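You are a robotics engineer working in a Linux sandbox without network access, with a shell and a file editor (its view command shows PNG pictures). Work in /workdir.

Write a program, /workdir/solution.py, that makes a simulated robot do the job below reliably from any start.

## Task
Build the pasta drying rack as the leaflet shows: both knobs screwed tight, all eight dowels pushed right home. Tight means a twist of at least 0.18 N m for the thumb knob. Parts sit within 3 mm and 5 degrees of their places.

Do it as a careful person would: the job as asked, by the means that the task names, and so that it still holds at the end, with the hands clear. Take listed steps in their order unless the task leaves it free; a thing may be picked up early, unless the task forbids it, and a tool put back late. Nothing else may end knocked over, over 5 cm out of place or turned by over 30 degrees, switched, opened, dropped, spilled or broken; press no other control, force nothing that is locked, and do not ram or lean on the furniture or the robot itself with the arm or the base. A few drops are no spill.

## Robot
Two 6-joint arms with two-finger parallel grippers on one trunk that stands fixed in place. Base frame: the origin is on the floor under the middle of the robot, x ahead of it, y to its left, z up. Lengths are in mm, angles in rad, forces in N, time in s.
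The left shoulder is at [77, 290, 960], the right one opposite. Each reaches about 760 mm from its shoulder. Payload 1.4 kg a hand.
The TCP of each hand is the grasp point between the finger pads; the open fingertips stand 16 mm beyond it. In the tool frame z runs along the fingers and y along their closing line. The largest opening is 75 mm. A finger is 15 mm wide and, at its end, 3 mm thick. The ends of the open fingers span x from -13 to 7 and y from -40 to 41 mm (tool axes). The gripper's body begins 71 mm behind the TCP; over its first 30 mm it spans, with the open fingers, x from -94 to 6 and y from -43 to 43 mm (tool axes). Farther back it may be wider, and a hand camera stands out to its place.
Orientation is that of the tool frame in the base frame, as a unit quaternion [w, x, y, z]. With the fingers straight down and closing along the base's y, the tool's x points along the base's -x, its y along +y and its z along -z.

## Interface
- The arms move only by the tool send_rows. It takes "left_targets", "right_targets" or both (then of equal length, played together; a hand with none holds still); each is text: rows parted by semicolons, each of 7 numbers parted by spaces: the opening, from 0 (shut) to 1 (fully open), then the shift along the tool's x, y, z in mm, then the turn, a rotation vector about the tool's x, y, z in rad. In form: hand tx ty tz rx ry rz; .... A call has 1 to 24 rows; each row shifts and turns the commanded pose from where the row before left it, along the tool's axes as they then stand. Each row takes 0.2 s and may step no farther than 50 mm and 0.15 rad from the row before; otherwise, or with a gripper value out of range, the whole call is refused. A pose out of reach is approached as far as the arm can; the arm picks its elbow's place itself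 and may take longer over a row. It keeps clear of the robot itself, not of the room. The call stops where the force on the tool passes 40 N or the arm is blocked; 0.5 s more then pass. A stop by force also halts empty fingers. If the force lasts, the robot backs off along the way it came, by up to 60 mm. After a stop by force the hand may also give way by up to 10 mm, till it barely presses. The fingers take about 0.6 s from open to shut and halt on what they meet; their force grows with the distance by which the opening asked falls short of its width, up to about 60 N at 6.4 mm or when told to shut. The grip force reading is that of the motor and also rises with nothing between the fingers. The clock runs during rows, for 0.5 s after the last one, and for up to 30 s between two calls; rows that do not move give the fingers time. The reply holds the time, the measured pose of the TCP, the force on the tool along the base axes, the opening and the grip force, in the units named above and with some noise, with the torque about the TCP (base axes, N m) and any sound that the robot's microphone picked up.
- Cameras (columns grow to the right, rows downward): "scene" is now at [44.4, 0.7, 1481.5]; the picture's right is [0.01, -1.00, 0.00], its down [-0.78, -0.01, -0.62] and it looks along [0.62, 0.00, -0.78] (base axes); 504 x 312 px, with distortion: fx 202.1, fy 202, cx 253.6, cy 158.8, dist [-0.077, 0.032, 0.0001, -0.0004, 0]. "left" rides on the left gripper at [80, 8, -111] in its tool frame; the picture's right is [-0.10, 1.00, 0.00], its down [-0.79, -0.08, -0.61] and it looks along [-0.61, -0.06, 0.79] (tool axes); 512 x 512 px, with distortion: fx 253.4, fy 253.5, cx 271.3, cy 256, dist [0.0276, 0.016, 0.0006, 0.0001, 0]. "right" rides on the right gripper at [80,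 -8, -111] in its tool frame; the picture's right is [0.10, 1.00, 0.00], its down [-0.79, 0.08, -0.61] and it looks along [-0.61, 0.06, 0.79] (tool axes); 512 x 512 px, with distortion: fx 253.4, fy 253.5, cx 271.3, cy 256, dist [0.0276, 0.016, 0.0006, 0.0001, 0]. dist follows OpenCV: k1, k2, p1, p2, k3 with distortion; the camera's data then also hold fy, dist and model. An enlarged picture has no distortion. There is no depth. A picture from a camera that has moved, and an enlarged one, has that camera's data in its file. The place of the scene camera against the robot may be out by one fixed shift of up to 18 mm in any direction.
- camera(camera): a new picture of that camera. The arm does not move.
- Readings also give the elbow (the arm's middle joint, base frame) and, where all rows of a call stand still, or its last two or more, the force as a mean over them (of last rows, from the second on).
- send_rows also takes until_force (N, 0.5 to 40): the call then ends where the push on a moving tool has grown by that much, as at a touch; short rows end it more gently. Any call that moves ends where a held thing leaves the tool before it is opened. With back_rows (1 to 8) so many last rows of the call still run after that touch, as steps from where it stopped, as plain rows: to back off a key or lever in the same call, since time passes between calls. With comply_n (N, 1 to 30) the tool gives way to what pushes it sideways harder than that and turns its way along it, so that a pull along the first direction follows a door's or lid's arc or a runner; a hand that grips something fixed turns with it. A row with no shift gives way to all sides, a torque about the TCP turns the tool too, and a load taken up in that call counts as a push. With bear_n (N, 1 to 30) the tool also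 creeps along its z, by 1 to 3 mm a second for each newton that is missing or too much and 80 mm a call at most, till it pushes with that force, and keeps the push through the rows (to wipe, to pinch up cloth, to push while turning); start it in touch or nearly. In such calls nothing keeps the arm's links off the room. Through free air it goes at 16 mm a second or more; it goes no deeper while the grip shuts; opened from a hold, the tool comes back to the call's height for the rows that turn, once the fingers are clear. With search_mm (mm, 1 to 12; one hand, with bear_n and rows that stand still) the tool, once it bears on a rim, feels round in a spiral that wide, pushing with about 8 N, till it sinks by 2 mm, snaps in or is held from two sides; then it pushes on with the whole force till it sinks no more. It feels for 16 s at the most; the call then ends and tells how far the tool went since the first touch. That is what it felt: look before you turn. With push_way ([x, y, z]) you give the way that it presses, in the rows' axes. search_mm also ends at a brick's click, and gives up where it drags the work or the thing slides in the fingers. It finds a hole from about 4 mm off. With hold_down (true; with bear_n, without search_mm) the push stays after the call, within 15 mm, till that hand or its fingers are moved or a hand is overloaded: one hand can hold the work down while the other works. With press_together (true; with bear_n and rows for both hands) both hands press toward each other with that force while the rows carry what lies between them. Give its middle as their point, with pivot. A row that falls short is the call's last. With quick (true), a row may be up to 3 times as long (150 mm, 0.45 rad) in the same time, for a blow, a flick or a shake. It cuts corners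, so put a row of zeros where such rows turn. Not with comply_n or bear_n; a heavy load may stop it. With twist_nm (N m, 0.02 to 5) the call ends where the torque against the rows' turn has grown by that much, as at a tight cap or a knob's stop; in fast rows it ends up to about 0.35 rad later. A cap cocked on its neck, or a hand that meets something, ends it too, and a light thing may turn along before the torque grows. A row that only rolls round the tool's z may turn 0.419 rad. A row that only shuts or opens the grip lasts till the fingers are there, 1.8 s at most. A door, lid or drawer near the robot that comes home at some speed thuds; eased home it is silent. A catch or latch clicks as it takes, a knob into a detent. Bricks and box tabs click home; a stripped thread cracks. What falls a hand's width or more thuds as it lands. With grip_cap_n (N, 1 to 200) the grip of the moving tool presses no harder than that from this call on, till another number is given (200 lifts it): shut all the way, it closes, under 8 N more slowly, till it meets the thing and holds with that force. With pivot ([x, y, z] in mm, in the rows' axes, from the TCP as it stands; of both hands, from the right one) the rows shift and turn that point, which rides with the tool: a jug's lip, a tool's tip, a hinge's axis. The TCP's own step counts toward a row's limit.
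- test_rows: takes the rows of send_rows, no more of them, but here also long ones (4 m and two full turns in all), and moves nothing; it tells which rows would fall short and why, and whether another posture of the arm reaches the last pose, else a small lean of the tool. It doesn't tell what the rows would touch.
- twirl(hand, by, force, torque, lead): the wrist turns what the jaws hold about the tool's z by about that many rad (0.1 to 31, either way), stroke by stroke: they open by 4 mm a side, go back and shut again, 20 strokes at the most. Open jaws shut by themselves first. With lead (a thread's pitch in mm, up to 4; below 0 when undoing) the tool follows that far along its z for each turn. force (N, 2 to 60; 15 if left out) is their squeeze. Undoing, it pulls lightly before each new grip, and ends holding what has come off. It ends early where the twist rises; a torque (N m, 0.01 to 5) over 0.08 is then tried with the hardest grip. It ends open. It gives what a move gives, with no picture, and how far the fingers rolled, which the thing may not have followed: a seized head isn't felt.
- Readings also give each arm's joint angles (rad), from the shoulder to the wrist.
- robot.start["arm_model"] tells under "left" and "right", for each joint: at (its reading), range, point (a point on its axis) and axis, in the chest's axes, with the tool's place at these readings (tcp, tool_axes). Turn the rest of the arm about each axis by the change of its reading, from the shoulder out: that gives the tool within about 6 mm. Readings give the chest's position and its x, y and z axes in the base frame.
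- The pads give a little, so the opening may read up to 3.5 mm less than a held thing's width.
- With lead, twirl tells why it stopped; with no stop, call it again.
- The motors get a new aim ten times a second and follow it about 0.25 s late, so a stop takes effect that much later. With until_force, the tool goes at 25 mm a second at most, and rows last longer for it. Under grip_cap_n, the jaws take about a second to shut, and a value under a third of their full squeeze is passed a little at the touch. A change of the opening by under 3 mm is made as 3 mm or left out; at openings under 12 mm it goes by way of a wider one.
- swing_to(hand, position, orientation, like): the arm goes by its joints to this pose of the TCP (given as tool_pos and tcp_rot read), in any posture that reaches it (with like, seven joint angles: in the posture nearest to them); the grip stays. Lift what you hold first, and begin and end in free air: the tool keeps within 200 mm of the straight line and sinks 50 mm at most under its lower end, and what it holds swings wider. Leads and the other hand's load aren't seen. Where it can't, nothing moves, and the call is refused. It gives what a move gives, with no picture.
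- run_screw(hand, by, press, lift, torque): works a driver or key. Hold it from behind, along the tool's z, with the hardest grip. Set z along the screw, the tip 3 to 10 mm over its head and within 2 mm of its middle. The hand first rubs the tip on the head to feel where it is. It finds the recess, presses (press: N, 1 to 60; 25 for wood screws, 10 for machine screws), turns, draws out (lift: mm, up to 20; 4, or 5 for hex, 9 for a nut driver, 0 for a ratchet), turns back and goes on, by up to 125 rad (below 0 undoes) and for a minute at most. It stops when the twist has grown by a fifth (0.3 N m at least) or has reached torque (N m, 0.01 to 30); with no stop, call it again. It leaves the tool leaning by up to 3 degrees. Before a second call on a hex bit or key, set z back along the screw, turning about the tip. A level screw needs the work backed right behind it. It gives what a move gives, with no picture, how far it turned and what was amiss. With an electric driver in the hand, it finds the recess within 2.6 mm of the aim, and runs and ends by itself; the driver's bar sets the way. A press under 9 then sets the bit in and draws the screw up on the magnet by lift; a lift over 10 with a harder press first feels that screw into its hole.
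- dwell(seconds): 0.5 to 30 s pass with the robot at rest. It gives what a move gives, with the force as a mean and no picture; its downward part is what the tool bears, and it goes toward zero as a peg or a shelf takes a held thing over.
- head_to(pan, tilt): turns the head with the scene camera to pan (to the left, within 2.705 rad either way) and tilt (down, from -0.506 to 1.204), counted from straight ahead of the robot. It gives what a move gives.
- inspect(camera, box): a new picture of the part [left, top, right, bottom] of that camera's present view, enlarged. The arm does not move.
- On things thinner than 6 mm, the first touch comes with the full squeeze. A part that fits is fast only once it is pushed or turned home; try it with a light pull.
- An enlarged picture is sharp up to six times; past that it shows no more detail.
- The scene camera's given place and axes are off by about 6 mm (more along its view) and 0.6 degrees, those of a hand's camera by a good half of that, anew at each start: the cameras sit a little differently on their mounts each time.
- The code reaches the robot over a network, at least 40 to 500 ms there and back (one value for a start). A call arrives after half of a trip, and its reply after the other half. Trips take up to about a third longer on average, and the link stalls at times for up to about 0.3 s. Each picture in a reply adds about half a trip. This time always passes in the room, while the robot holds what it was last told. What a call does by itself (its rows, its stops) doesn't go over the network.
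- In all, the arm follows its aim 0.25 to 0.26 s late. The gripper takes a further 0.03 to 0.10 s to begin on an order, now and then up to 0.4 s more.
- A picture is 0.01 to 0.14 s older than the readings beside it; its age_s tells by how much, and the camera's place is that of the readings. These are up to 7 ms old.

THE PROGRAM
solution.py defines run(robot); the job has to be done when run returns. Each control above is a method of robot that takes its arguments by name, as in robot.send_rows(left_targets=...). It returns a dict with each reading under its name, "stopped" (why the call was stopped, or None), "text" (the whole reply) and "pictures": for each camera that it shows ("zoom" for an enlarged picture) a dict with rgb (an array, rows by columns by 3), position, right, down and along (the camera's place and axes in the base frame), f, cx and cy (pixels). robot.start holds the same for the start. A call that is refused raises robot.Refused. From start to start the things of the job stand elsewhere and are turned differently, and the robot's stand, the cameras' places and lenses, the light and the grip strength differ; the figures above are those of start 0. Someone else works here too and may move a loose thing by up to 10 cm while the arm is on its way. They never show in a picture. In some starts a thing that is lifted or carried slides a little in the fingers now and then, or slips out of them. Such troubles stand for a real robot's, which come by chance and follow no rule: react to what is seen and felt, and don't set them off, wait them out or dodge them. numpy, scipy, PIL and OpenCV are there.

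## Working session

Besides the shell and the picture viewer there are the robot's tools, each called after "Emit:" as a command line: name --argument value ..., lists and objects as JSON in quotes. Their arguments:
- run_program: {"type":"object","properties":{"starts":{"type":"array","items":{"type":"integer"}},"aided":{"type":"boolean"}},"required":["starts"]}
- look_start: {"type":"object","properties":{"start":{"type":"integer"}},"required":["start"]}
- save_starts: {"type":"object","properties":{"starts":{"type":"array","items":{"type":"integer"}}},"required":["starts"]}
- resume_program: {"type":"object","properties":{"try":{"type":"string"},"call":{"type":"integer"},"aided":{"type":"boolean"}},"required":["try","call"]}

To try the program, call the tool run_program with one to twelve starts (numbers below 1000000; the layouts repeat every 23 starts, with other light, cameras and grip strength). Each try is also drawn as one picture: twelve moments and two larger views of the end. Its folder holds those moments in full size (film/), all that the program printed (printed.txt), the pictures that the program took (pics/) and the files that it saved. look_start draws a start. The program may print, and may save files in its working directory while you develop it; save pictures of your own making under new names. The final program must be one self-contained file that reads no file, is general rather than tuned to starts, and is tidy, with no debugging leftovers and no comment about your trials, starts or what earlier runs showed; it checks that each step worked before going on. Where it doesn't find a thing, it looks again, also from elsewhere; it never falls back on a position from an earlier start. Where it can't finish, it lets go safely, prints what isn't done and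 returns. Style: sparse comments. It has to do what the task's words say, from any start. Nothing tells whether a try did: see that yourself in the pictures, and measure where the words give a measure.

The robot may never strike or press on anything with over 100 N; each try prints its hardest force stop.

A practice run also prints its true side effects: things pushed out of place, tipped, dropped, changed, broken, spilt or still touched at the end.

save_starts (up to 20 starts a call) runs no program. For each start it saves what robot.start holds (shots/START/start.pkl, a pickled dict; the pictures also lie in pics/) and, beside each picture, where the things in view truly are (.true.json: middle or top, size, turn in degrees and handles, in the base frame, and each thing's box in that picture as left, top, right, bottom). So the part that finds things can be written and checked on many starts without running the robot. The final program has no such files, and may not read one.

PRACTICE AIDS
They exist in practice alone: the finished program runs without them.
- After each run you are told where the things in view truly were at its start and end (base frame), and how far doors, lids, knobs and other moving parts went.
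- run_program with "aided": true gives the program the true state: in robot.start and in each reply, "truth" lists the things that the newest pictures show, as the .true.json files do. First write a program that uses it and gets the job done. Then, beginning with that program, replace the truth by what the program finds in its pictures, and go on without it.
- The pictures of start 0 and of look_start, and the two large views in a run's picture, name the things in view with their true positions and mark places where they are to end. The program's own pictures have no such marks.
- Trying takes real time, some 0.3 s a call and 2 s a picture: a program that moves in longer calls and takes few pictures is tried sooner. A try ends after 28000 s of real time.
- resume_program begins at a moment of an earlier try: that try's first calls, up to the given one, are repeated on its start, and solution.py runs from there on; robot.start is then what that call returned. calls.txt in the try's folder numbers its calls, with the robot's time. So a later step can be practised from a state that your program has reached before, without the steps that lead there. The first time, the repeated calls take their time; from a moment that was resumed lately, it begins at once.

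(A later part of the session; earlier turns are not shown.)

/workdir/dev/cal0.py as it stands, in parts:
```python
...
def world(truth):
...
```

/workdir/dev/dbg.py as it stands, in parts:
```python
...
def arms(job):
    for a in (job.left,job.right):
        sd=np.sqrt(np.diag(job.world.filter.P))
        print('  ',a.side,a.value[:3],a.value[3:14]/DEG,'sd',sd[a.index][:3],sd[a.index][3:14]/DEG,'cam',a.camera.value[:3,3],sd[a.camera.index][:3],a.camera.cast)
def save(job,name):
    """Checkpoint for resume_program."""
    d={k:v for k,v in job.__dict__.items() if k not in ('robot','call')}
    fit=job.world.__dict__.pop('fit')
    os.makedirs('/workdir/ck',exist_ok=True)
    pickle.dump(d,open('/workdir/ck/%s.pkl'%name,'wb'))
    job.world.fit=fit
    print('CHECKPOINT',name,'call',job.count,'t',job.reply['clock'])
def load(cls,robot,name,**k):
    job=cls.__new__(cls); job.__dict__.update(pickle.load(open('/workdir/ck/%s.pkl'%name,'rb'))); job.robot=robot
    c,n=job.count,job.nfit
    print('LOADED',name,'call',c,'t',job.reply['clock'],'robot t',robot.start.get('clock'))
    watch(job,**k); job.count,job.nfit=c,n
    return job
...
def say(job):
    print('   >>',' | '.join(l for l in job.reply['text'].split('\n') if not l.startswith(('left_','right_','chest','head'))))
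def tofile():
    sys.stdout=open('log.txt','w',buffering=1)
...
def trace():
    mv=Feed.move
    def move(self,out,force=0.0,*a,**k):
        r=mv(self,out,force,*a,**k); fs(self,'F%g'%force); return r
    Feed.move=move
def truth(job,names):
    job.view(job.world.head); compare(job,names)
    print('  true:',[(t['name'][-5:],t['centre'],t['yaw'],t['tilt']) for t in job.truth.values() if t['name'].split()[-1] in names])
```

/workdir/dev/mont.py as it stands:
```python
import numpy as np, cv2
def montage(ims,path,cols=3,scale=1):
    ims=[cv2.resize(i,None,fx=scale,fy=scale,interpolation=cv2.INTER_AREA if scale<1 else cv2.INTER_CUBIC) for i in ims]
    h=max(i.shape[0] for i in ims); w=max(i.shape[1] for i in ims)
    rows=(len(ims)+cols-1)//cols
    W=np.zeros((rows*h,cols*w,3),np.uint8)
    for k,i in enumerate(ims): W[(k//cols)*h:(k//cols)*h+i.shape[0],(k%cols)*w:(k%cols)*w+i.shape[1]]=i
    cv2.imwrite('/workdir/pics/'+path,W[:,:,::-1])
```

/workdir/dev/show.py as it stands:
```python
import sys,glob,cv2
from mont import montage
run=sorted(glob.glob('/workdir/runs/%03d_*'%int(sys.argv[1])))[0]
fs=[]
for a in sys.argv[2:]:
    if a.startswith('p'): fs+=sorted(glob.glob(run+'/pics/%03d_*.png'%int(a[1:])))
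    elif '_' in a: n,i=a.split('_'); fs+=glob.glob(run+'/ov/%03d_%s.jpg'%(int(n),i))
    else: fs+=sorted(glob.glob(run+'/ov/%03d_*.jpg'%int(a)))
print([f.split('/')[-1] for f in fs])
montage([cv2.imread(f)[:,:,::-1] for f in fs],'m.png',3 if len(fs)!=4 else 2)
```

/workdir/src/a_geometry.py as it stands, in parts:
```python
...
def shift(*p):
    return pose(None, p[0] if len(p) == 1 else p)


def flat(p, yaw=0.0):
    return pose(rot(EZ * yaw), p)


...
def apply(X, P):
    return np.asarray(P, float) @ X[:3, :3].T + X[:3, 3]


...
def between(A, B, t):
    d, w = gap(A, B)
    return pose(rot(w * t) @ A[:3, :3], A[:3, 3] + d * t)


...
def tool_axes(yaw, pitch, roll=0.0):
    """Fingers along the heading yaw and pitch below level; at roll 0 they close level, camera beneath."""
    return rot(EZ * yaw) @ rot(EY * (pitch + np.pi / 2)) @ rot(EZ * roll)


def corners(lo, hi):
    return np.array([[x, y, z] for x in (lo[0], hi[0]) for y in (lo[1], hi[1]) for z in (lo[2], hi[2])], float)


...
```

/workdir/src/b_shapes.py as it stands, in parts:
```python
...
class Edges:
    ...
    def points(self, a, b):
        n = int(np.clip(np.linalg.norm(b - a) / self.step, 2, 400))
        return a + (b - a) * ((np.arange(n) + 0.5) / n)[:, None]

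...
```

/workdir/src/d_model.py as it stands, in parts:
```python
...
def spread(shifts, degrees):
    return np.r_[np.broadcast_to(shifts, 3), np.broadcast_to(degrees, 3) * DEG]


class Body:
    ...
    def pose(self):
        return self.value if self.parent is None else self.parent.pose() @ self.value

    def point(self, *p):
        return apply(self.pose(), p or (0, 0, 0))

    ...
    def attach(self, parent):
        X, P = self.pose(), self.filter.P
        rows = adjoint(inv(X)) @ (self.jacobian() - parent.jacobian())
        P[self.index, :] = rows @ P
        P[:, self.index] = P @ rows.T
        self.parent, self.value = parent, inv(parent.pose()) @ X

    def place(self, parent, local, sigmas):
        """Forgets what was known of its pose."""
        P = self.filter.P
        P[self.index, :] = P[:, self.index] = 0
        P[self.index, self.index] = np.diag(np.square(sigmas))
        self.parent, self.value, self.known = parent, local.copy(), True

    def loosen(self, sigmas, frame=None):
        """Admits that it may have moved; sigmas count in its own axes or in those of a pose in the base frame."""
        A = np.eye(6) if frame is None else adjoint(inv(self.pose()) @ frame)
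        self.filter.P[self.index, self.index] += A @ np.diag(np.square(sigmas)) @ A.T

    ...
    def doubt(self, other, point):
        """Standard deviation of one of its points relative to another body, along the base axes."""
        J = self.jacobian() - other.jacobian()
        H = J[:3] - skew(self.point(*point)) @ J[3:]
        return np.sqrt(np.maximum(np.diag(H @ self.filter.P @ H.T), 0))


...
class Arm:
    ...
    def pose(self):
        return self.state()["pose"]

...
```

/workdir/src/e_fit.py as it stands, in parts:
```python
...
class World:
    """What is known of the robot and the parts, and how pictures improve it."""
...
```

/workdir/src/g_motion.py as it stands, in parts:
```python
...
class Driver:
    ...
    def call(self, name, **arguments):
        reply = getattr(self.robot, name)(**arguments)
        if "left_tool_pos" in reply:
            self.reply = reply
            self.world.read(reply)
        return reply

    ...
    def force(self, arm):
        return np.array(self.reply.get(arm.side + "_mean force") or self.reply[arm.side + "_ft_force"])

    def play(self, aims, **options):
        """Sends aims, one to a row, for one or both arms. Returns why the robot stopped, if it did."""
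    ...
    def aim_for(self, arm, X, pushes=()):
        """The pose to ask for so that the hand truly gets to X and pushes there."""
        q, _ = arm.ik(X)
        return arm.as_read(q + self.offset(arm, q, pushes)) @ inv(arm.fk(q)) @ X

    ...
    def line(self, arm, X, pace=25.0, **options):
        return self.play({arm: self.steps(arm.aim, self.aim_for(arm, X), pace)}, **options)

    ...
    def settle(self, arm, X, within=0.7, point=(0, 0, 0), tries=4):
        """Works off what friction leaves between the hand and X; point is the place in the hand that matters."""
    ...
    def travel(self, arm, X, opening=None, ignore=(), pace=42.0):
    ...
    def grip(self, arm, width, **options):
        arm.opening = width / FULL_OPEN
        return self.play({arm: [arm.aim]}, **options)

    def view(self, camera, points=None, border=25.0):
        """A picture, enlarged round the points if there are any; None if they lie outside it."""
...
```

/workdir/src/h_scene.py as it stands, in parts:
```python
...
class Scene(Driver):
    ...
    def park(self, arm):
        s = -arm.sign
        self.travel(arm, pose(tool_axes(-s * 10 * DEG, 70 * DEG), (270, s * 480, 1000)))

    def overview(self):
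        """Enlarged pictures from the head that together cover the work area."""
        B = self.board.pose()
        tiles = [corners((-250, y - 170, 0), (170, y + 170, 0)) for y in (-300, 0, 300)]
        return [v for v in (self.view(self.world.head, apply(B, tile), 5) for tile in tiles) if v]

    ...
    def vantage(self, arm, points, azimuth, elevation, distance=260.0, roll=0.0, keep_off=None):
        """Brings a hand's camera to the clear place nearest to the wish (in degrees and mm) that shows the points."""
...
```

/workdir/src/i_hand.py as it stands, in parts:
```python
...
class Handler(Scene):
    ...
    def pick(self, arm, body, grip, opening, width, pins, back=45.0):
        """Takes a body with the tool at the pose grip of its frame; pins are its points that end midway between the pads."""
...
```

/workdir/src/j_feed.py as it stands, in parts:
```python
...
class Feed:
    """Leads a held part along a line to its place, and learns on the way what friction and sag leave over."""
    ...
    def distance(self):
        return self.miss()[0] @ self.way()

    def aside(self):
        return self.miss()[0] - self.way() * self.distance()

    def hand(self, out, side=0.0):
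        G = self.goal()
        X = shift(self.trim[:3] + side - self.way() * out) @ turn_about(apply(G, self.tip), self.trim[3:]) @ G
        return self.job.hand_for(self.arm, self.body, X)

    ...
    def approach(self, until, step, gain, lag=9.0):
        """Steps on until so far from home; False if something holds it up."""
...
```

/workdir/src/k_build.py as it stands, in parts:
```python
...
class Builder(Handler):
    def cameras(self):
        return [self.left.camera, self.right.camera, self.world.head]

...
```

```bash
cd /workdir
cat dev/reach.py; cat > /tmp/t.py <<'E'
import sys,pickle; sys.path.insert(0,'/workdir/dev')
from dbg import *
w=World(pickle.load(open('/workdir/shots/7/start.pkl','rb')))
a=w.arms['left']; print(a.range/DEG,a.links,a.wrist_in_tool,a.points[0],a.shoulder)
def R(p,al): return rot(EY*-al)@tool_axes(-np.pi/2,p)
for p in (90,75,60,45,30):
  for al in (0,15,30):
    print(p,al,' '.join('%5.2f'%min(a.ik(pose(R(p*DEG,al*DEG),(x,y,768)))[1] for y in (260,400)) for x in range(300,640,30)))
print(list(range(300,640,30)))
print('insert')
for p in (75,60,45,30,15,0):
  for al in (0,20,40,60):
    print(p,al,' '.join('%5.2f'%min(a.ik(pose(R(p*DEG,al*DEG),(x,y,957)))[1] for y in (100,150)) for x in range(300,640,30)))
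E
python3 /tmp/t.py
```

```text
import sys; sys.path.insert(0,'/workdir/src')
from h_scene import *
import pickle
np.set_printoptions(precision=2,suppress=True,linewidth=200)
s=pickle.load(open('/workdir/shots/1/start.pkl','rb'))
w=World(s); L,R=w.arms['left'],w.arms['right']
if __name__=='__main__':
    print(R.links,R.wrist_in_tool,R.shoulder,R.crank)
    for z in (990,925,770):
        print('z',z)
        for r in range(330,700,30):
            out=[]
            for p in (20,30,40,45,50,55,60,70,80):
                ys=np.arange(-180,180,3)
                X=np.array([pose(tool_axes(y*DEG,p*DEG),(60+r,-300,z)) for y in ys])
                m=R.ik(X)[1]>0.03
                k=60
                while k<119 and m[k]: k+=1
                out.append('%d:%3d'%(p,ys[k]-3 if m[60] else -1))
            print(r,' '.join(out))
[[-148.  173.]
 [ -88.  118.]
 [   2.  175.]
 [ -88.   88.]
 [   2.  178.]
 [-118.  118.]] [np.float64(263.95338565587906), np.float64(252.19992062163305), np.float64(74.00023617578809)] [ -43.95    0.02 -166.38] [ 60.02 299.88 919.1 ] [ 20.04 960.  ]
90 0  0.26  0.28  0.30  0.32  0.33  0.35  0.36  0.36  0.28  0.11 -0.25 -0.49
90 15  0.22  0.25  0.28  0.30  0.32  0.33  0.35  0.36  0.37  0.37  0.29  0.13
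90 30  0.11  0.22  0.27  0.29  0.31  0.33  0.35  0.36  0.37  0.38  0.38  0.39
75 0  0.08  0.12  0.15  0.18  0.21  0.23  0.25  0.26  0.24  0.04 -0.30 -0.55
75 15 -0.00  0.06  0.10  0.14  0.17  0.20  0.22  0.24  0.26  0.27  0.26  0.09
75 30 -0.08  0.00  0.07  0.12  0.15  0.19  0.21  0.24  0.26  0.27  0.29  0.30
60 0 -0.12 -0.07 -0.02  0.02  0.05  0.08  0.11  0.13  0.13 -0.21 -0.44 -0.68
60 15 -0.26 -0.18 -0.11 -0.06 -0.01  0.03  0.06  0.09  0.12  0.14  0.15 -0.19
60 30 -0.41 -0.30 -0.20 -0.13 -0.06 -0.01  0.03  0.07  0.10  0.13  0.15  0.17
45 0 -0.34 -0.29 -0.23 -0.19 -0.14 -0.11 -0.07 -0.04 -0.19 -0.40 -0.63 -0.87
45 15 -0.54 -0.46 -0.39 -0.32 -0.26 -0.21 -0.16 -0.12 -0.09 -0.05 -0.21 -0.43
45 30 -0.78 -0.66 -0.56 -0.46 -0.38 -0.31 -0.25 -0.19 -0.14 -0.10 -0.06 -0.03
30 0 -0.59 -0.54 -0.49 -0.44 -0.40 -0.36 -0.32 -0.43 -0.44 -0.66 -0.90 -1.14
30 15 -0.83 -0.77 -0.71 -0.65 -0.59 -0.54 -0.49 -0.44 -0.40 -0.36 -0.56 -0.78
30 30 -1.05 -1.04 -0.96 -0.88 -0.81 -0.74 -0.67 -0.61 -0.55 -0.49 -0.44 -0.46
[300, 330, 360, 390, 420, 450, 480, 510, 540, 570, 600, 630]
insert
75 0  0.43  0.41  0.39  0.35  0.28  0.20  0.07 -0.21 -0.41 -0.63 -0.85 -1.09
75 20  0.76  0.73  0.69  0.64  0.58  0.52  0.45  0.36  0.26  0.12 -0.20 -0.40
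75 40  0.58  0.63  0.69  0.77  0.77  0.73  0.67  0.61  0.55  0.47  0.39  0.28
75 60  0.30  0.33  0.37  0.44  0.52  0.60  0.70  0.71  0.70  0.68  0.61  0.54
60 0  0.54  0.52  0.50  0.46  0.41  0.35  0.25  0.09 -0.24 -0.45 -0.68 -0.92
60 20  0.75  0.81  0.77  0.72  0.66  0.60  0.53  0.45  0.36  0.25  0.08 -0.25
60 40  0.46  0.51  0.58  0.66  0.75  0.77  0.74  0.68  0.61  0.54  0.46  0.36
60 60  0.16  0.20  0.26  0.34  0.43  0.52  0.63  0.66  0.64  0.63  0.62  0.58
45 0  0.63  0.61  0.59  0.55  0.50  0.44  0.35  0.23  0.05 -0.29 -0.51 -0.75
45 20  0.64  0.73  0.76  0.75  0.72  0.66  0.59  0.51  0.42  0.32  0.19 -0.08
45 40  0.36  0.43  0.51  0.60  0.70  0.69  0.67  0.66  0.65  0.57  0.49  0.39
45 60  0.08  0.14  0.21  0.30  0.40  0.50  0.62  0.61  0.60  0.59  0.58  0.58
30 0  0.40  0.40  0.40  0.39  0.39  0.39  0.39  0.30  0.16 -0.18 -0.41 -0.65
30 20  0.45  0.44  0.43  0.43  0.42  0.42  0.42  0.42  0.41  0.35  0.22 -0.00
30 40  0.30  0.38  0.47  0.46  0.46  0.45  0.44  0.44  0.44  0.43  0.43  0.38
30 60  0.06  0.13  0.22  0.32  0.43  0.47  0.47  0.46  0.45  0.45  0.44  0.44
15 0  0.13  0.13  0.13  0.13  0.13  0.13  0.13  0.13  0.13 -0.06 -0.36 -0.60
15 20  0.13  0.13  0.13  0.13  0.13  0.13  0.13  0.13  0.13  0.13  0.13 -0.15
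15 40  0.13  0.13  0.13  0.13  0.13  0.13  0.13  0.13  0.13  0.13  0.13  0.13
15 60  0.06  0.13  0.13  0.13  0.13  0.13  0.13  0.13  0.13  0.13  0.13  0.13
0 0 -1.08 -1.08 -1.08 -1.08 -1.08 -1.08 -1.08 -1.24 -1.44 -1.43 -1.43 -1.43
0 20 -0.74 -0.74 -0.74 -0.74 -0.76 -0.85 -0.97 -1.12 -1.44 -1.43 -1.43 -1.42
0 40 -0.42 -0.48 -0.55 -0.62 -0.70 -0.79 -0.90 -1.03 -1.23 -1.42 -1.42 -1.41
0 60 -0.35 -0.42 -0.49 -0.56 -0.64 -0.73 -0.83 -0.95 -1.12 -1.40 -1.40 -1.40
```

```bash
cd /workdir; cat > solution.py <<'E'
import sys; sys.path.insert(0,'/workdir/dev')
from dbg import *
def run(robot):
    tofile()
    j=load(Builder,robot,'knob7c')
    L,R=j.left,j.right
    for a in (L,R):
        X=a.aim=a.read_pose; q=Rotation.from_matrix(X[:3,:3]).as_quat()
        j.call('swing_to',hand=a.side,position=X[:3,3].tolist(),orientation=[q[3],*q[:3]])
    j.foot.loosen(spread((5,5,0),(0,0,4)))
    j.look(apply(j.foot.pose(),corners((-125,-60,0),(125,60,220))),j.cameras(),10)
    j.park(R)
    j.world.fit(j.overview())
    truth(j,['foot','beam','dowel'])
    d=max([d for d in j.dowels if d.point()[1]>0],key=lambda d:d.point()[0])
    if d.pose()[1,0]>0: d.place(d.parent,d.value@flat((0,0,0),np.pi),spread((0.5, 0.5, 0.2), (0, 0.1, 0.2)))
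    Rg=tool_axes(0,75*DEG)
    j.pick(L,d,pose(Rg,(0,0,-10)-Rg@(6,0,16)),30,12,[(-4,0,0),(4,0,0)],45)
    j.line(L,shift(0,0,40)@L.pose(),10)
    DEPTH=20
    goal=lambda: j.beam.pose()@flat((63,22-DEPTH+75,0),-np.pi/2)
    f=Feed(j,L,d,goal,(75,0,0),EX); trace()
    j.travel(L,f.hand(DEPTH+20))
    mouth=j.beam.point(63,22,0)
    def look():
        d.loosen(SLIDES,L.pose()); j.foot.loosen(NUDGED)
        j.look([mouth,d.point(-75,0,0)],j.cameras(),35,[d,j.beam]+j.posts)
        print('   doubt',d.doubt(j.beam,(75,0,0)),'aside',f.aside(),f.distance())
        print('  true:',sorted({(t['name'][-5:],tuple(t['centre']),t['yaw'],t['tilt']) for t in j.truth.values() if t['name'].split()[-1] in ('beam','dowel') and t['centre'][2]>850}))
    look()
    j.vantage(R,mouth+EY*40,35,15,260)
    look()
    f.move(DEPTH+18); f.approach(DEPTH+9,2,0.35); look()
    f.approach(DEPTH+2.5,1.2,0.22); look()
    f.approach(1,1.5,0,6); look()
    j.trim=f.trim; j.out=f.out; j.d=d
    save(j,'dowel7')
E
```

```text
(no output)
```

Emit:
resume_program --try "032_start7" --call 477 --aided true

```text
start 7: the program ran to its end; ended at 738 s after 60 calls; force stops 0; side effects: pasta dowel is still touched; picture: runs/033_start7/film.png
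truly, at the start (base frame, mm): pasta rack foot middle [460.0, 38.0, 762.0], turned -90.0 degrees; pasta rack post middle [541.0, -91.0, 864.0], turned -90.0 degrees; pasta rack post middle [541.0, -171.0, 864.0], turned -90.0 degrees; pasta rack beam middle [459.0, 193.0, 767.0], turned -90.0 degrees; drying dowel middle [323.0, 337.0, 766.0], turned -180.0 degrees; drying dowel middle [363.0, 338.0, 766.0], turned -180.0 degrees; drying dowel middle [403.0, 338.0, 766.0], turned -180.0 degrees; drying dowel middle [443.0, 338.0, 766.0], turned -180.0 degrees; drying dowel middle [327.0, -263.0, 766.0], turned -180.0 degrees; drying dowel middle [367.0, -262.0, 766.0], turned -180.0 degrees; drying dowel middle [407.0, -262.0, 766.0], turned -180.0 degrees; drying dowel middle [447.0, -262.0, 766.0], turned -180.0 degrees; thumb knob middle [445.0, -124.0, 760.0], turned 164.0 degrees; thumb knob middle [303.0, -111.0, 760.0], turned -24.0 degrees; blue work board middle [440.0, 38.0, 754.0], turned -90.0 degrees
truly, at the end (base frame, mm): pasta rack foot middle [400.0, 28.0, 762.0], turned -90.0 degrees; pasta rack post middle [500.0, 28.0, 866.0], turned -92.0 degrees; pasta rack post middle [300.0, 27.0, 866.0], turned -90.0 degrees; pasta rack beam middle [400.0, 28.0, 957.0], turned -90.0 degrees; drying dowel middle [323.0, 337.0, 766.0], turned -180.0 degrees; drying dowel middle [363.0, 338.0, 766.0], turned -180.0 degrees; drying dowel middle [403.0, 338.0, 766.0], turned -180.0 degrees; drying dowel middle [463.0, 105.0, 957.0], turned -1.0 degrees; drying dowel middle [327.0, -263.0, 766.0], turned -180.0 degrees; drying dowel middle [367.0, -262.0, 766.0], turned -180.0 degrees; drying dowel middle [407.0, -262.0, 766.0], turned -180.0 degrees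; drying dowel middle [447.0, -262.0, 766.0], turned -180.0 degrees; thumb knob middle [500.0, 28.0, 980.0], turned -13.0 degrees; thumb knob middle [303.0, -111.0, 760.0], turned -24.0 degrees; blue work board middle [440.0, 38.0, 754.0], turned -90.0 degrees; pasta rack leaflet middle [753.0, 162.0, 873.0], turned -97.0 degrees
```

```bash
cd /workdir; cat runs/033_start7/log.txt | sed "s/'//g" | cut -c1-260; cat runs/033_start7/printed.txt | tail
```

```text
LOADED knob7c call 477 t 669.5 robot t 669.5
  fit86 [481] l2+s2 t=672 (0.6s) s=3.0 bo:1.00/160 fo:0.97/171 be:0.99/126 po:1.00/24 po:0.97/70 do:0.90/48 do:0.97/72 do:0.95/63 do:0.97/80 do:0.83/26 do:0.96/28 do:0.96/27 do:0.96/26 kn:0.85/39 kn:0.96/22
  fit87 [485] s2+s2+s2 t=677 (0.4s) s=0.6 bo:1.00/299 fo:0.90/162 be:1.00/110 po:1.00/43 do:0.92/60 do:0.96/61 do:0.73/62 do:0.90/59 do:0.77/61 do:0.89/59 do:0.95/60 do:0.88/57 kn:0.86/44
  est-true: foot [ 3.1 -4.4  0.1] beam [ 3.2 -4.5  0.7] dowel [ 5.3 -3.9  0.3] dowel [ 5.4 -2.5  0.2] dowel [ 5.7 -2.5  0.1] dowel [ 5.3 -2.3  0.3] dowel [ 1.8 -7.4  0.2] dowel [ 1.8 -7.6  0.2] dowel [ 1.6 -3.8  0.2] dowel [ 1.5 -7.6  0.3]
  true: [( foot, [400.0, 28.0, 762.0], -90.0, 0), ( beam, [400.0, 28.0, 957.0], -90.0, 0), (dowel, [323.0, 337.0, 766.0], -180.0, 90), (dowel, [363.0, 338.0, 766.0], -180.0, 90), (dowel, [403.0, 338.0, 766.0], -180.0, 90), (dowel, [443.0, 338.0, 766.0], -180.0
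  fit88 [488] l2 t=683 (0.2s) s=1.8 bo:1.00/6 do:0.79/17 do:0.92/95 do:0.95/112 do:1.00/66
  fit89 [497] l1+s5 t=695 (0.2s) s=1.2 do:0.97/103 be:0.98/144 po:0.77/46 po:1.00/62
   doubt [0.31 0.4  0.43] aside [ 0.94 -0.   -0.94] 40.10129961335951
  true: [( beam, (400.0, 28.0, 957.0), -90.0, 0), (dowel, (463.0, 145.0, 957.0), 26.0, 90)]
  fit90 [501] l1+r3+s5 t=700 (0.3s) s=1.2 do:0.97/142 be:0.98/378 po:0.79/45 po:1.00/62
   doubt [0.25 0.33 0.2 ] aside [ 0.79 -0.   -0.9 ] 39.70723302217772
  true: [( beam, (400.0, 28.0, 957.0), -90.0, 0), (dowel, (463.0, 145.0, 957.0), 27.0, 90)]
  [502] F0 out 38.0 dist 38.7 aside [-0.4  0.  -1. ] ang [ 0.5 -0.2  0.1] trim [0. 0. 0.] [0. 0. 0.] F [ 4.4 -0.9  1.3] w 10.9
  [503] F0 out 36.0 dist 36.7 aside [ 0.  -0.   2.6] ang [ 0.1 -0.1  0.2] trim [-0.1  0.  -0.3] [ 0.2 -0.1  0. ] F [-5.9  2.5 -2.7] w 10.9
  [504] F0 out 34.0 dist 34.4 aside [ 1.2 -0.   1.3] ang [ 0.2 -0.1  0.2] trim [-0.1 -0.   0.6] [ 0.2 -0.1  0.1] F [-2.3  1.4 -1.5] w 10.9
  [505] F0 out 32.0 dist 31.2 aside [ 0.2  0.  -3.3] ang [ 0.   0.2 -0.3] trim [ 0.3 -0.   1. ] [ 0.3 -0.2  0.2] F [-3.1  0.8 -0.7] w 10.9
  [506] F0 out 30.0 dist 29.4 aside [-0.3  0.  -1.3] ang [ 0.1  0.1 -0.2] trim [ 0.3 -0.  -0.1] [ 0.3 -0.1  0.1] F [-1.6  1.3 -0.6] w 10.9
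  [507] F0 out 28.0 dist 27.8 aside [-0.7  0.  -1.3] ang [ 0.1  0.1 -0.3] trim [ 0.2 -0.  -0.6] [ 0.3 -0.1  0. ] F [-4.8  1.4 -1.3] w 10.9
  fit91 [510] l1+r3+s5 t=709 (0.3s) s=1.4 do:0.95/139 be:0.96/404 po:0.82/48 po:0.93/66
   doubt [0.23 0.33 0.19] aside [-0.14  0.   -1.3 ] 28.50150597072605
  true: [( beam, (400.0, 28.0, 957.0), -90.0, 0), (dowel, (463.0, 134.0, 958.0), -14.0, 90)]
  [511] F0 out 26.8 dist 26.7 aside [-0.3  0.  -1.3] ang [-0.1  0.3  0. ] trim [ 0.2 -0.  -0.9] [ 0.3 -0.1 -0. ] F [-1.8  0.8 -0.9] w 10.9
  [512] F0 out 25.6 dist 26.2 aside [-0.2  0.  -1.2] ang [-0.1  0.1  0. ] trim [ 0.1  0.  -1.2] [ 0.3  0.  -0. ] F [-2.   0.7  0. ] w 10.9
  [513] F0 out 24.4 dist 24.8 aside [ 0.8 -0.  -0.7] ang [-0.1  0.2  0.2] trim [ 0.1  0.  -1.4] [ 0.3  0.  -0. ] F [-2.   1.6 -1.6] w 10.9
  [514] F0 out 23.2 dist 23.6 aside [-0.2 -0.   0.8] ang [-0.2  0.1  0.2] trim [ 0.2  0.  -1.6] [0.2 0.1 0. ] F [-7.9  4.1 -4.1] w 10.9
  [515] F0 out 22.0 dist 23.5 aside [-1.1  0.   0.4] ang [-0.   0.2 -0.1] trim [ 0.2  0.  -1.4] [0.2 0.1 0. ] F [-4.7  1.6 -2.3] w 10.9
  [516] F0 out 20.8 dist 21.8 aside [-0.4  0.   0.5] ang [-0.   0.2 -0.1] trim [-0.   0.  -1.3] [0.2 0.1 0. ] F [-2.   0.8 -0.6] w 10.9
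  fit92 [519] l1+r3+s5 t=717 (0.3s) s=1.2 do:0.96/133 be:0.93/404 po:0.93/49 po:0.97/66
   doubt [0.21 0.34 0.22] aside [ 0.52 -0.    0.74] 22.263567578397772
  true: [( beam, (400.0, 28.0, 957.0), -90.0, 0), (dowel, (463.0, 127.0, 956.0), -37.0, 90)]
  [520] F0 out 19.3 dist 20.4 aside [ 0.  -0.   0.7] ang [-0.1  0.2 -0.1] trim [-0.   0.  -1.3] [0.2 0.1 0. ] F [-0.2  0.2 -0.6] w 10.9
  [521] F0 out 17.8 dist 18.4 aside [ 0.6 -0.   0.2] ang [-0.1  0.2 -0.1] trim [-0.   0.  -1.3] [0.2 0.1 0. ] F [-3.4  2.1 -1.7] w 10.9
  [522] F0 out 16.3 dist 17.6 aside [-0.8  0.   0.2] ang [ 0.   0.3 -0.1] trim [-0.   0.  -1.3] [0.2 0.1 0. ] F [-3.   1.6 -1.5] w 10.9
  [523] F0 out 14.8 dist 15.7 aside [-1.1  0.   0.1] ang [ 0.   0.3 -0.1] trim [-0.   0.  -1.3] [0.2 0.1 0. ] F [-8.9  2.6 -4.2] w 10.9
  [524] F0 out 13.3 dist 14.0 aside [-1.   0.   0.2] ang [ 0.   0.3 -0.1] trim [-0.   0.  -1.3] [0.2 0.1 0. ] F [-2.8  1.  -1.5] w 10.9
  [525] F0 out 11.8 dist 12.4 aside [-0.3  0.   0.1] ang [ 0.   0.3 -0.1] trim [-0.   0.  -1.3] [0.2 0.1 0. ] F [-9.3  5.2 -3.8] w 10.9
  [526] F0 out 10.3 dist 11.2 aside [-0.7  0.   0.3] ang [ 0.   0.3 -0.1] trim [-0.   0.  -1.3] [0.2 0.1 0. ] F [-2.9  1.9 -0.8] w 10.9
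  [527] F0 out 8.8 dist 10.0 aside [-0.2  0.   0.1] ang [ 0.   0.3 -0.1] trim [-0.   0.  -1.3] [0.2 0.1 0. ] F [-1.   1.1 -0.9] w 10.9
  [528] F0 out 7.3 dist 7.8 aside [-0.6  0.   0.4] ang [ 0.   0.3 -0.1] trim [-0.   0.  -1.3] [0.2 0.1 0. ] F [-4.5  2.3 -1.5] w 10.9
  [529] F0 out 5.8 dist 6.9 aside [-0.5  0.   0.3] ang [ 0.1  0.3 -0.1] trim [-0.   0.  -1.3] [0.2 0.1 0. ] F [-4.6  1.9 -2.3] w 10.9
  [530] F0 out 4.3 dist 4.9 aside [-0.6  0.   0.2] ang [ 0.1  0.3 -0.1] trim [-0.   0.  -1.3] [0.2 0.1 0. ] F [-3.7  1.1 -1.7] w 10.9
  [531] F0 out 2.8 dist 3.7 aside [-0.9  0.   0.2] ang [ 0.1  0.2 -0.1] trim [-0.   0.  -1.3] [0.2 0.1 0. ] F [-3.7  1.6 -1.7] w 10.9
  [532] F0 out 1.3 dist 2.5 aside [-0.5  0.   0.4] ang [ 0.1  0.1 -0. ] trim [-0.   0.  -1.3] [0.2 0.1 0. ] F [-2.2  1.  -1.1] w 10.9
  [533] F0 out -0.2 dist 1.9 aside [-0.4  0.  -0.3] ang [ 0.2  0.2 -0.2] trim [-0.   0.  -1.3] [0.2 0.1 0. ] F [-3.8  1.6 -1.7] w 10.9
  [534] F0 out -1.7 dist -0.6 aside [-0.4  0.  -0.2] ang [ 0.1  0.3 -0.1] trim [-0.   0.  -1.3] [0.2 0.1 0. ] F [-3.6  2.3 -1.2] w 10.9
  fit93 [537] l1+r3+s5 t=736 (0.3s) s=1.9 do:0.92/115 be:0.96/416 po:0.99/60 po:0.98/72
   doubt [0.21 0.37 0.34] aside [ 0.47 -0.   -0.11] 0.19978081204447576
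  true: [( beam, (400.0, 28.0, 957.0), -90.0, 0), (dowel, (463.0, 105.0, 957.0), -1.0, 90)]
CHECKPOINT dowel7 call 537 t 735.9
```

```bash
cd /workdir; cat > solution.py <<'E'
import sys; sys.path.insert(0,'/workdir/dev')
from dbg import *
def run(robot):
    tofile()
    j=load(Builder,robot,'dowel7')
    L,R=j.left,j.right; d=j.d
    DEPTH=20
    goal=lambda: j.beam.pose()@flat((63,22-DEPTH+75,0),-np.pi/2)
    f=Feed(j,L,d,goal,(75,0,0),EX); trace(); f.trim=j.trim; f.out=j.out
    mouth=j.beam.point(63,22,0)
    def look():
        d.loosen(SLIDES,L.pose()); j.foot.loosen(spread((1,1,0.3),(1,0.2,0.4)))
        j.look([mouth,d.point(-75,0,0)],j.cameras(),35,[d,j.beam]+j.posts)
        print('   doubt',d.doubt(j.beam,(75,0,0)),'aside',f.aside(),f.distance()); say(j)
        print('  true:',sorted({(t['name'][-5:],tuple(t['centre']),t['yaw'],t['tilt']) for t in j.truth.values() if t['name'].split()[-1] in ('beam','dowel') and t['centre'][2]>850}))
    for o in (-4,-6,-8,-11):
        f.move(o); look()
    f.move(-1); look()
    j.grip(L,30); look()
    j.line(L,shift(0,0,40)@L.pose()); d.attach(j.beam); look()
    j.vantage(R,j.beam.point(21,-22,0),90,0,200)
    j.view(R.camera,j.beam.point(21,-22,0),50)
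    j.view(R.camera,j.beam.point(63,-22,0),10)
E
```

```text
(no output)
```

Emit:
resume_program --try "033_start7" --call 537 --aided true

```text
start 7: the program ran to its end; ended at 764 s after 31 calls; force stops 0; side effects: none; picture: runs/034_start7/film.png
truly, at the start (base frame, mm): pasta rack foot middle [460.0, 38.0, 762.0], turned -90.0 degrees; pasta rack post middle [541.0, -91.0, 864.0], turned -90.0 degrees; pasta rack post middle [541.0, -171.0, 864.0], turned -90.0 degrees; pasta rack beam middle [459.0, 193.0, 767.0], turned -90.0 degrees; drying dowel middle [323.0, 337.0, 766.0], turned -180.0 degrees; drying dowel middle [363.0, 338.0, 766.0], turned -180.0 degrees; drying dowel middle [403.0, 338.0, 766.0], turned -180.0 degrees; drying dowel middle [443.0, 338.0, 766.0], turned -180.0 degrees; drying dowel middle [327.0, -263.0, 766.0], turned -180.0 degrees; drying dowel middle [367.0, -262.0, 766.0], turned -180.0 degrees; drying dowel middle [407.0, -262.0, 766.0], turned -180.0 degrees; drying dowel middle [447.0, -262.0, 766.0], turned -180.0 degrees; thumb knob middle [445.0, -124.0, 760.0], turned 164.0 degrees; thumb knob middle [303.0, -111.0, 760.0], turned -24.0 degrees; blue work board middle [440.0, 38.0, 754.0], turned -90.0 degrees
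truly, at the end (base frame, mm): pasta rack foot middle [400.0, 28.0, 762.0], turned -90.0 degrees; pasta rack post middle [500.0, 29.0, 866.0], turned -91.0 degrees; pasta rack post middle [300.0, 27.0, 866.0], turned -90.0 degrees; pasta rack beam middle [400.0, 28.0, 957.0], turned -89.0 degrees; drying dowel middle [323.0, 337.0, 766.0], turned -180.0 degrees; drying dowel middle [363.0, 338.0, 766.0], turned -180.0 degrees; drying dowel middle [403.0, 338.0, 766.0], turned -180.0 degrees; drying dowel middle [462.0, 105.0, 955.0], turned 92.0 degrees; drying dowel middle [327.0, -263.0, 766.0], turned -180.0 degrees; drying dowel middle [367.0, -262.0, 766.0], turned -180.0 degrees; drying dowel middle [407.0, -262.0, 766.0], turned -180.0 degrees; drying dowel middle [447.0, -262.0, 766.0], turned -180.0 degrees; thumb knob middle [500.0, 29.0, 980.0], turned -13.0 degrees; thumb knob middle [303.0, -111.0, 760.0], turned -24.0 degrees; blue work board middle [440.0, 38.0, 754.0], turned -90.0 degrees; pasta rack leaflet middle [753.0, 162.0, 873.0], turned -97.0 degrees
```

```bash
cd /workdir; cat runs/034_start7/log.txt | sed "s/'//g" | cut -c1-260; ls runs/034_start7/pics | tail -4; ls pics
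```

```text
LOADED dowel7 call 537 t 735.9 robot t 737.4
  [538] F0 out -4.0 dist -1.9 aside [-0.5  0.   0.2] ang [-0.1 -0.1 -0.1] trim [-0.   0.  -1.3] [0.2 0.1 0. ] F [-6.3  3.8 -2.8] w 10.9
  fit94 [541] l1+r3+s5 t=739 (0.4s) s=1.5 do:0.92/114 be:0.99/406 po:0.99/60 po:0.96/73
   doubt [0.22 0.37 0.38] aside [ 0.47 -0.    0.18] 0.0747309470371082
   >> clock: 738.7 | left joints allow a turn about the tools z of: [0.873, -0.175]
  true: [( beam, (400.0, 26.0, 957.0), -90.0, 0), (dowel, (463.0, 104.0, 957.0), -15.0, 90)]
  [542] F0 out -6.0 dist -1.9 aside [-0.5  0.   0. ] ang [-0.3  0.1 -0.3] trim [-0.   0.  -1.3] [0.2 0.1 0. ] F [-3.2  2.3 -1.2] w 10.9
  fit95 [545] l1+r3+s5 t=742 (0.3s) s=1.6 do:0.94/115 be:0.98/396 po:0.98/60 po:0.95/73
   doubt [0.22 0.36 0.32] aside [ 0.56 -0.    0.19] 0.06699616634777082
   >> clock: 741.9 | left joints allow a turn about the tools z of: [0.873, -0.175]
  true: [( beam, (400.0, 24.0, 957.0), -89.0, 1), (dowel, (462.0, 102.0, 958.0), -61.0, 89)]
  [546] F0 out -8.0 dist -3.3 aside [-0.6  0.  -0.2] ang [-0.5  0.3 -0.4] trim [-0.   0.  -1.3] [0.2 0.1 0. ] F [1.4 0.5 1.6] w 10.9
  fit96 [549] l1+r3+s5 t=745 (0.3s) s=2.6 do:0.97/117 be:0.98/378 po:0.97/62 po:0.88/73
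   doubt [0.21 0.37 0.34] aside [0.57 0.   0.24] -0.3577341977524998
   >> clock: 745.0 | left joints allow a turn about the tools z of: [0.873, 0.0]
  true: [( beam, (401.0, 21.0, 957.0), -89.0, 2), (dowel, (462.0, 99.0, 959.0), -83.0, 88)]
  [550] F0 out -11.0 dist -2.9 aside [-0.9 -0.  -0.3] ang [-0.6  0.4 -0.6] trim [-0.   0.  -1.3] [0.2 0.1 0. ] F [ 7.6 -1.4  4.3] w 10.9
  fit97 [553] l1+r3+s5 t=748 (0.3s) s=1.7 do:0.96/116 be:0.98/363 po:0.94/61 po:0.93/73
   doubt [0.21 0.37 0.32] aside [ 0.35 -0.01  0.3 ] -0.4017308653817688
   >> clock: 748.2 | left joints allow a turn about the tools z of: [0.873, 0.0]
  true: [( beam, (400.0, 19.0, 957.0), -89.0, 2), (dowel, (461.0, 97.0, 960.0), -84.0, 88)]
  [554] F0 out -1.0 dist 0.6 aside [-0.9 -0.   0.2] ang [-0.2  0.6 -0.3] trim [-0.   0.  -1.3] [0.2 0.1 0. ] F [ 8.4 -3.5  3.1] w 10.9
  fit98 [557] l1+r3+s5 t=751 (0.3s) s=1.3 do:0.95/116 be:0.98/368 po:0.92/60 po:0.90/72
   doubt [0.22 0.35 0.32] aside [ 0.46 -0.01  0.45] -0.597119103761685
   >> clock: 751.2 | left joints allow a turn about the tools z of: [0.873, 0.0]
  true: [( beam, (400.0, 20.0, 957.0), -89.0, 2), (dowel, (461.0, 98.0, 960.0), -87.0, 87)]
  fit99 [561] l1+r3+s5 t=755 (0.6s) s=3.6 do:0.34/111 be:0.96/411 po:0.96/46 po:0.96/71
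   doubt [0.26 0.63 0.98] aside [2.01 0.01 3.94] -7.732378427355704
   >> clock: 754.6 | left joints allow a turn about the tools z of: [0.873, 0.0]
  true: [( beam, (400.0, 28.0, 957.0), -89.0, 0), (dowel, (462.0, 105.0, 955.0), 92.0, 92)]
  fit100 [565] l1+r3+s5 t=758 (0.3s) s=5.3 do:0.71/104 be:0.94/411 po:0.98/47 po:0.96/72
   doubt [0.23 0.51 0.59] aside [0.33 0.01 3.29] -8.490885350489693
   >> clock: 757.9 | left hand out of reach, approached as far as the arm can: row 1 (row 1: joint 4 at its end (1 is at the shoulder); short by 19.0 mm and 0.0 rad) | left joints allow a turn about the tools z of: [0.873, 0.0]
  true: [( beam, (400.0, 28.0, 957.0), -89.0, 0), (dowel, (462.0, 105.0, 955.0), 92.0, 92)]
628_zoom.json
628_zoom.png
629_zoom.json
629_zoom.png
leaf.png
m.png
m2.png
scenes.png
```

View /workdir/pics/leaf.png

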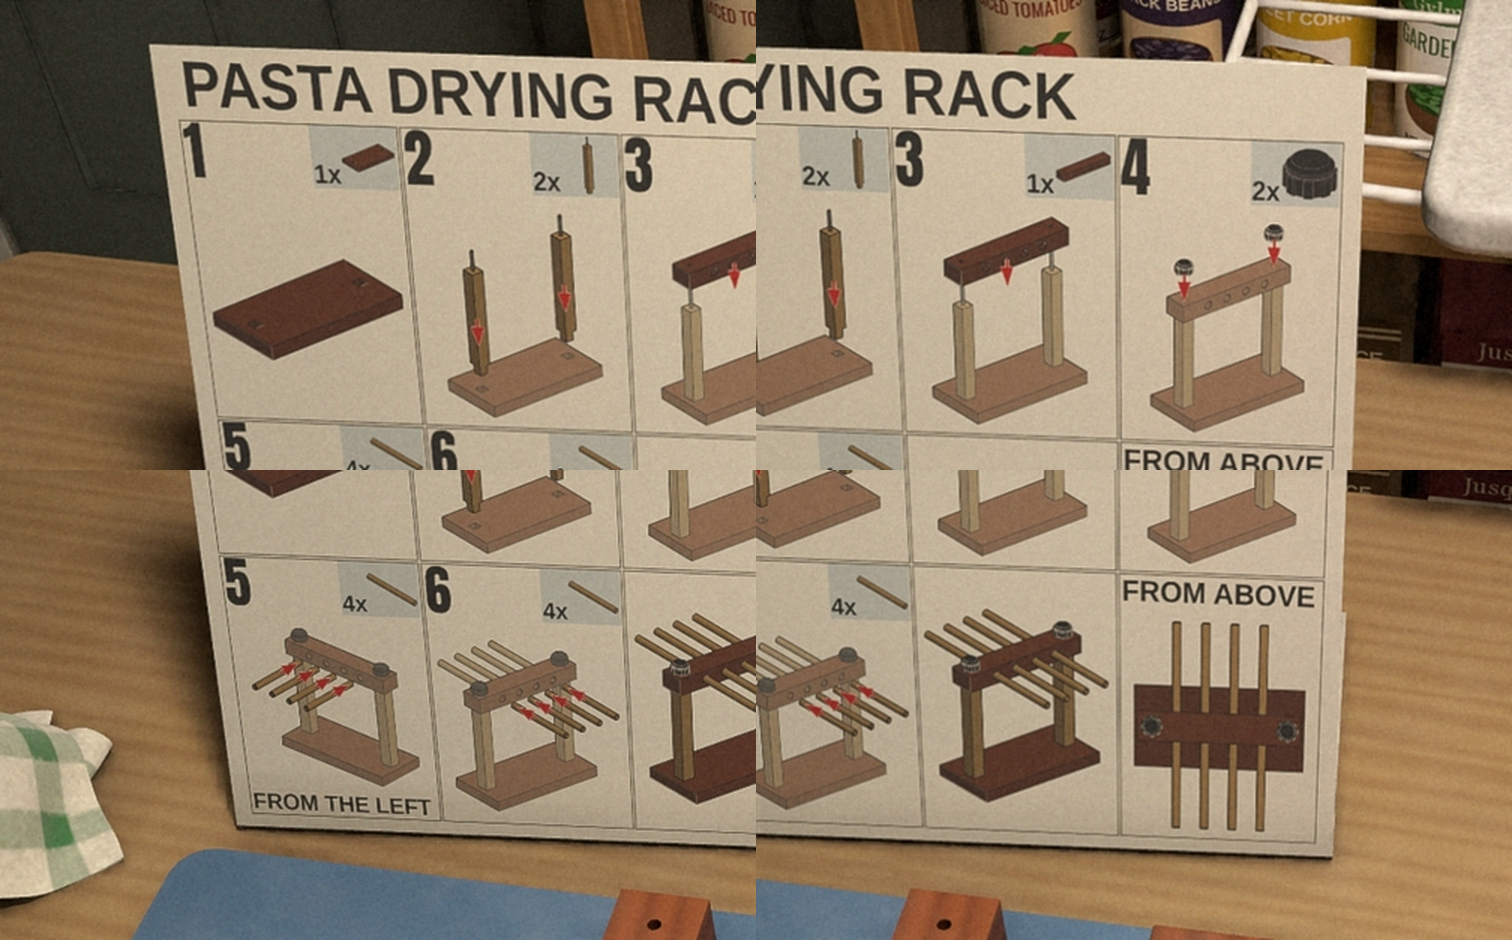

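```bash
cd /workdir/dev; python3 show.py 34 p628 p629 100
```

```text
['628_zoom.png', '629_zoom.png', '100_0.jpg', '100_1.jpg', '100_2.jpg']
```

View /workdir/pics/m.png

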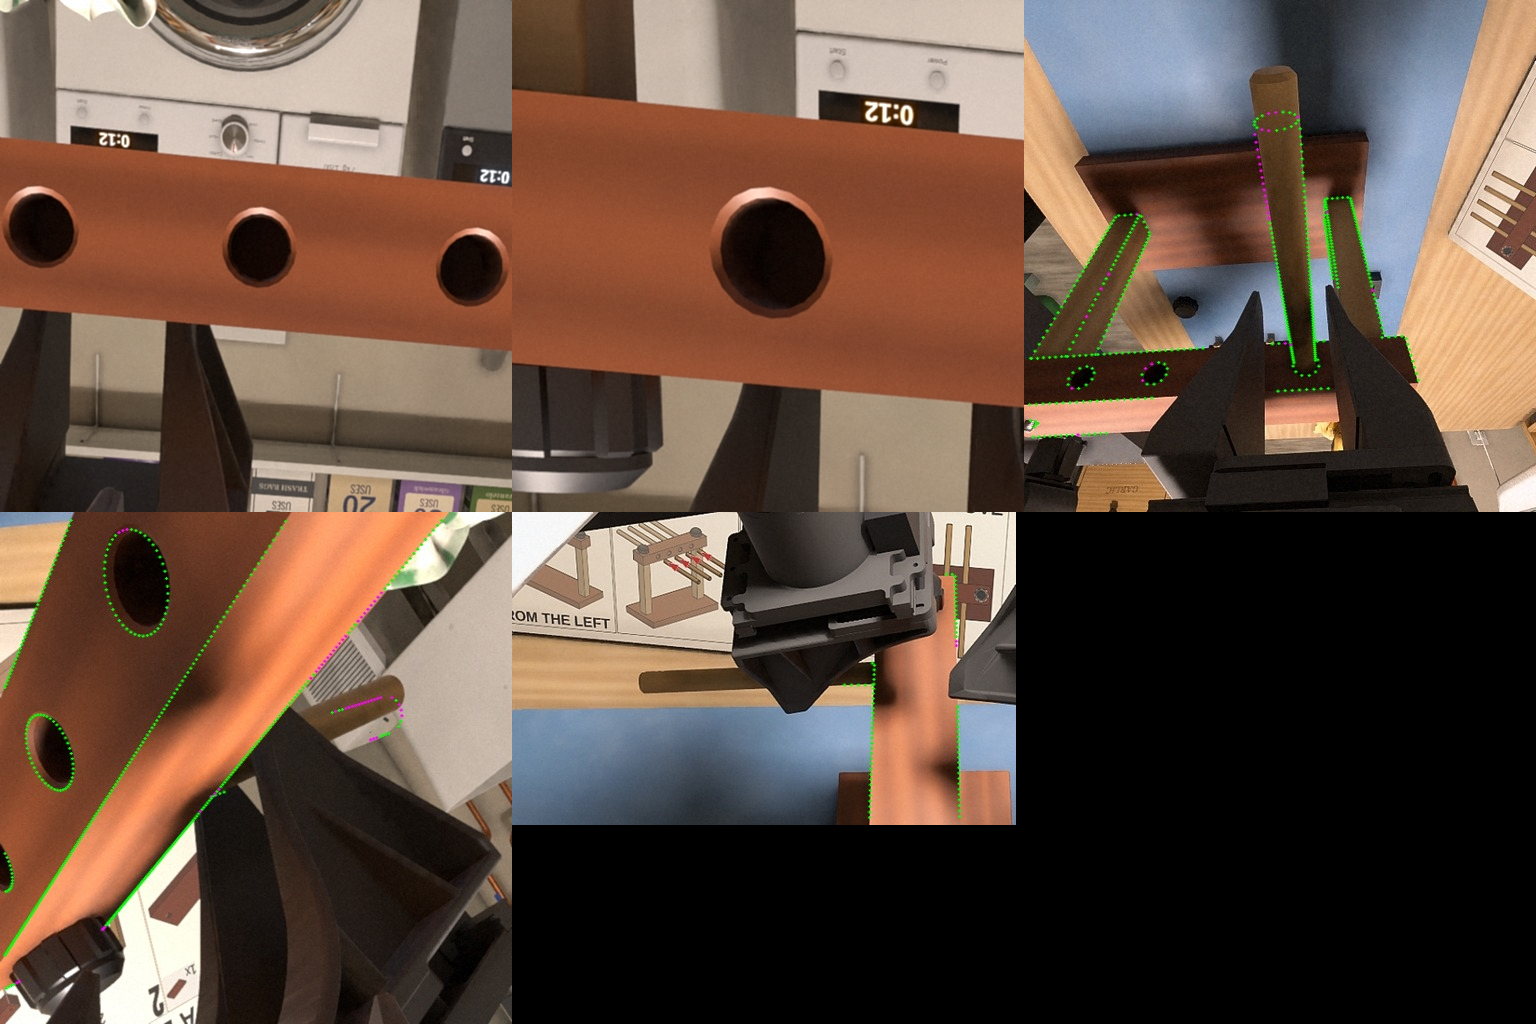

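```bash
cd /workdir; cat > solution.py <<'E'
import sys; sys.path.insert(0,'/workdir/dev')
from dbg import *
def run(robot):
    tofile()
    j=load(Builder,robot,'dowel7',fits=False)
    L,R=j.left,j.right; d=j.d
    def tr(tag):
        j.truth={}; j.view(j.world.head,apply(j.beam.pose(),[(63,-30,0),(63,160,0)]))
        print(tag,'true:',sorted({(t['name'][-5:],tuple(t['centre']),t['tilt']) for t in j.truth.values() if t['name'].split()[-1] in ('beam','dowel') and t['centre'][2]>850}))
    j.grip(L,30); d.place(j.beam,flat((63,77,-2),-np.pi/2),spread(0.5,1)); tr('released')
    j.line(L,L.pose()@shift(0,0,-25))
    B=j.beam.pose()
    XL=B@pose(tool_axes(-np.pi/2,18*DEG),(63,146,-3))
    RR=tool_axes(np.pi/2,18*DEG); XR=B@pose(RR,np.array([63,-22,0])-RR@(-7,0,16))
    j.travel(L,XL@shift(0,0,-40),30); j.line(L,XL,10); j.settle(L,XL,1); j.grip(L,0); XL=L.pose(); tr('regripped')
    j.travel(R,shift(0,-25,0)@XR,22); j.line(R,shift(0,-3,0)@XR,8); j.settle(R,shift(0,-3,0)@XR,1); tr('backed')
    way=-B[:3,1]; P=j.beam.point(63,0,0)
    for F in (2,4,7,10,13,16,19,22,25,16,8,0):
        A={L:j.aim_for(L,XL,[(way*F,P)]),R:j.aim_for(R,XR,[(-way*F,P)])}
        s=j.play({a:[between(a.aim,X,t) for t in np.arange(1,7)/6] for a,X in A.items()})
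        print(F,'L',gap(XL,L.pose())[0],j.force(L),'R',gap(XR,R.pose())[0],j.force(R)); say(j); tr('')
        if s: break
    j.line(R,shift(0,-25,0)@XR,8); j.line(L,XL)
    j.grip(L,30); tr('released'); j.call('dwell',seconds=1); tr('released')
    j.grip(L,0)
    for o in (2,4,6,9):
        j.line(L,shift(0,o,0)@XL); tr('pull %d'%o)
E
```

```text
(no output)
```

Emit:
resume_program --try "033_start7" --call 537 --aided true

```text
start 7: the program crashed; ended at 741 s after 3 calls; force stops 0; side effects: none; picture: runs/035_start7/film.png
truly, at the start (base frame, mm): pasta rack foot middle [460.0, 38.0, 762.0], turned -90.0 degrees; pasta rack post middle [541.0, -91.0, 864.0], turned -90.0 degrees; pasta rack post middle [541.0, -171.0, 864.0], turned -90.0 degrees; pasta rack beam middle [459.0, 193.0, 767.0], turned -90.0 degrees; drying dowel middle [323.0, 337.0, 766.0], turned -180.0 degrees; drying dowel middle [363.0, 338.0, 766.0], turned -180.0 degrees; drying dowel middle [403.0, 338.0, 766.0], turned -180.0 degrees; drying dowel middle [443.0, 338.0, 766.0], turned -180.0 degrees; drying dowel middle [327.0, -263.0, 766.0], turned -180.0 degrees; drying dowel middle [367.0, -262.0, 766.0], turned -180.0 degrees; drying dowel middle [407.0, -262.0, 766.0], turned -180.0 degrees; drying dowel middle [447.0, -262.0, 766.0], turned -180.0 degrees; thumb knob middle [445.0, -124.0, 760.0], turned 164.0 degrees; thumb knob middle [303.0, -111.0, 760.0], turned -24.0 degrees; blue work board middle [440.0, 38.0, 754.0], turned -90.0 degrees
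truly, at the end (base frame, mm): pasta rack foot middle [400.0, 28.0, 762.0], turned -90.0 degrees; pasta rack post middle [500.0, 28.0, 866.0], turned -92.0 degrees; pasta rack post middle [300.0, 28.0, 866.0], turned -90.0 degrees; pasta rack beam middle [400.0, 28.0, 957.0], turned -90.0 degrees; drying dowel middle [323.0, 337.0, 766.0], turned -180.0 degrees; drying dowel middle [363.0, 338.0, 766.0], turned -180.0 degrees; drying dowel middle [403.0, 338.0, 766.0], turned -180.0 degrees; drying dowel middle [463.0, 105.0, 955.0], turned 88.0 degrees; drying dowel middle [327.0, -263.0, 766.0], turned -180.0 degrees; drying dowel middle [367.0, -262.0, 766.0], turned -180.0 degrees; drying dowel middle [407.0, -262.0, 766.0], turned -180.0 degrees; drying dowel middle [447.0, -262.0, 766.0], turned -180.0 degrees; thumb knob middle [500.0, 28.0, 980.0], turned -13.0 degrees; thumb knob middle [303.0, -111.0, 760.0], turned -24.0 degrees; blue work board middle [440.0, 38.0, 754.0], turned -90.0 degrees; pasta rack leaflet middle [753.0, 162.0, 873.0], turned -97.0 degrees
Traceback (most recent call last):
  File "solution.py", line 15, in run
    j.travel(L,XL@shift(0,0,-40),30); j.line(L,XL,10); j.settle(L,XL,1); j.grip(L,0); XL=L.pose(); tr('regripped')
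    ~~~~~~~~^^^^^^^^^^^^^^^^^^^^^^^^
  File "/workdir/src/g_motion.py", line 178, in travel
    raise Trouble(f"out of the {arm.side} arm's reach")
g_motion.Trouble: out of the left arm's reach
```

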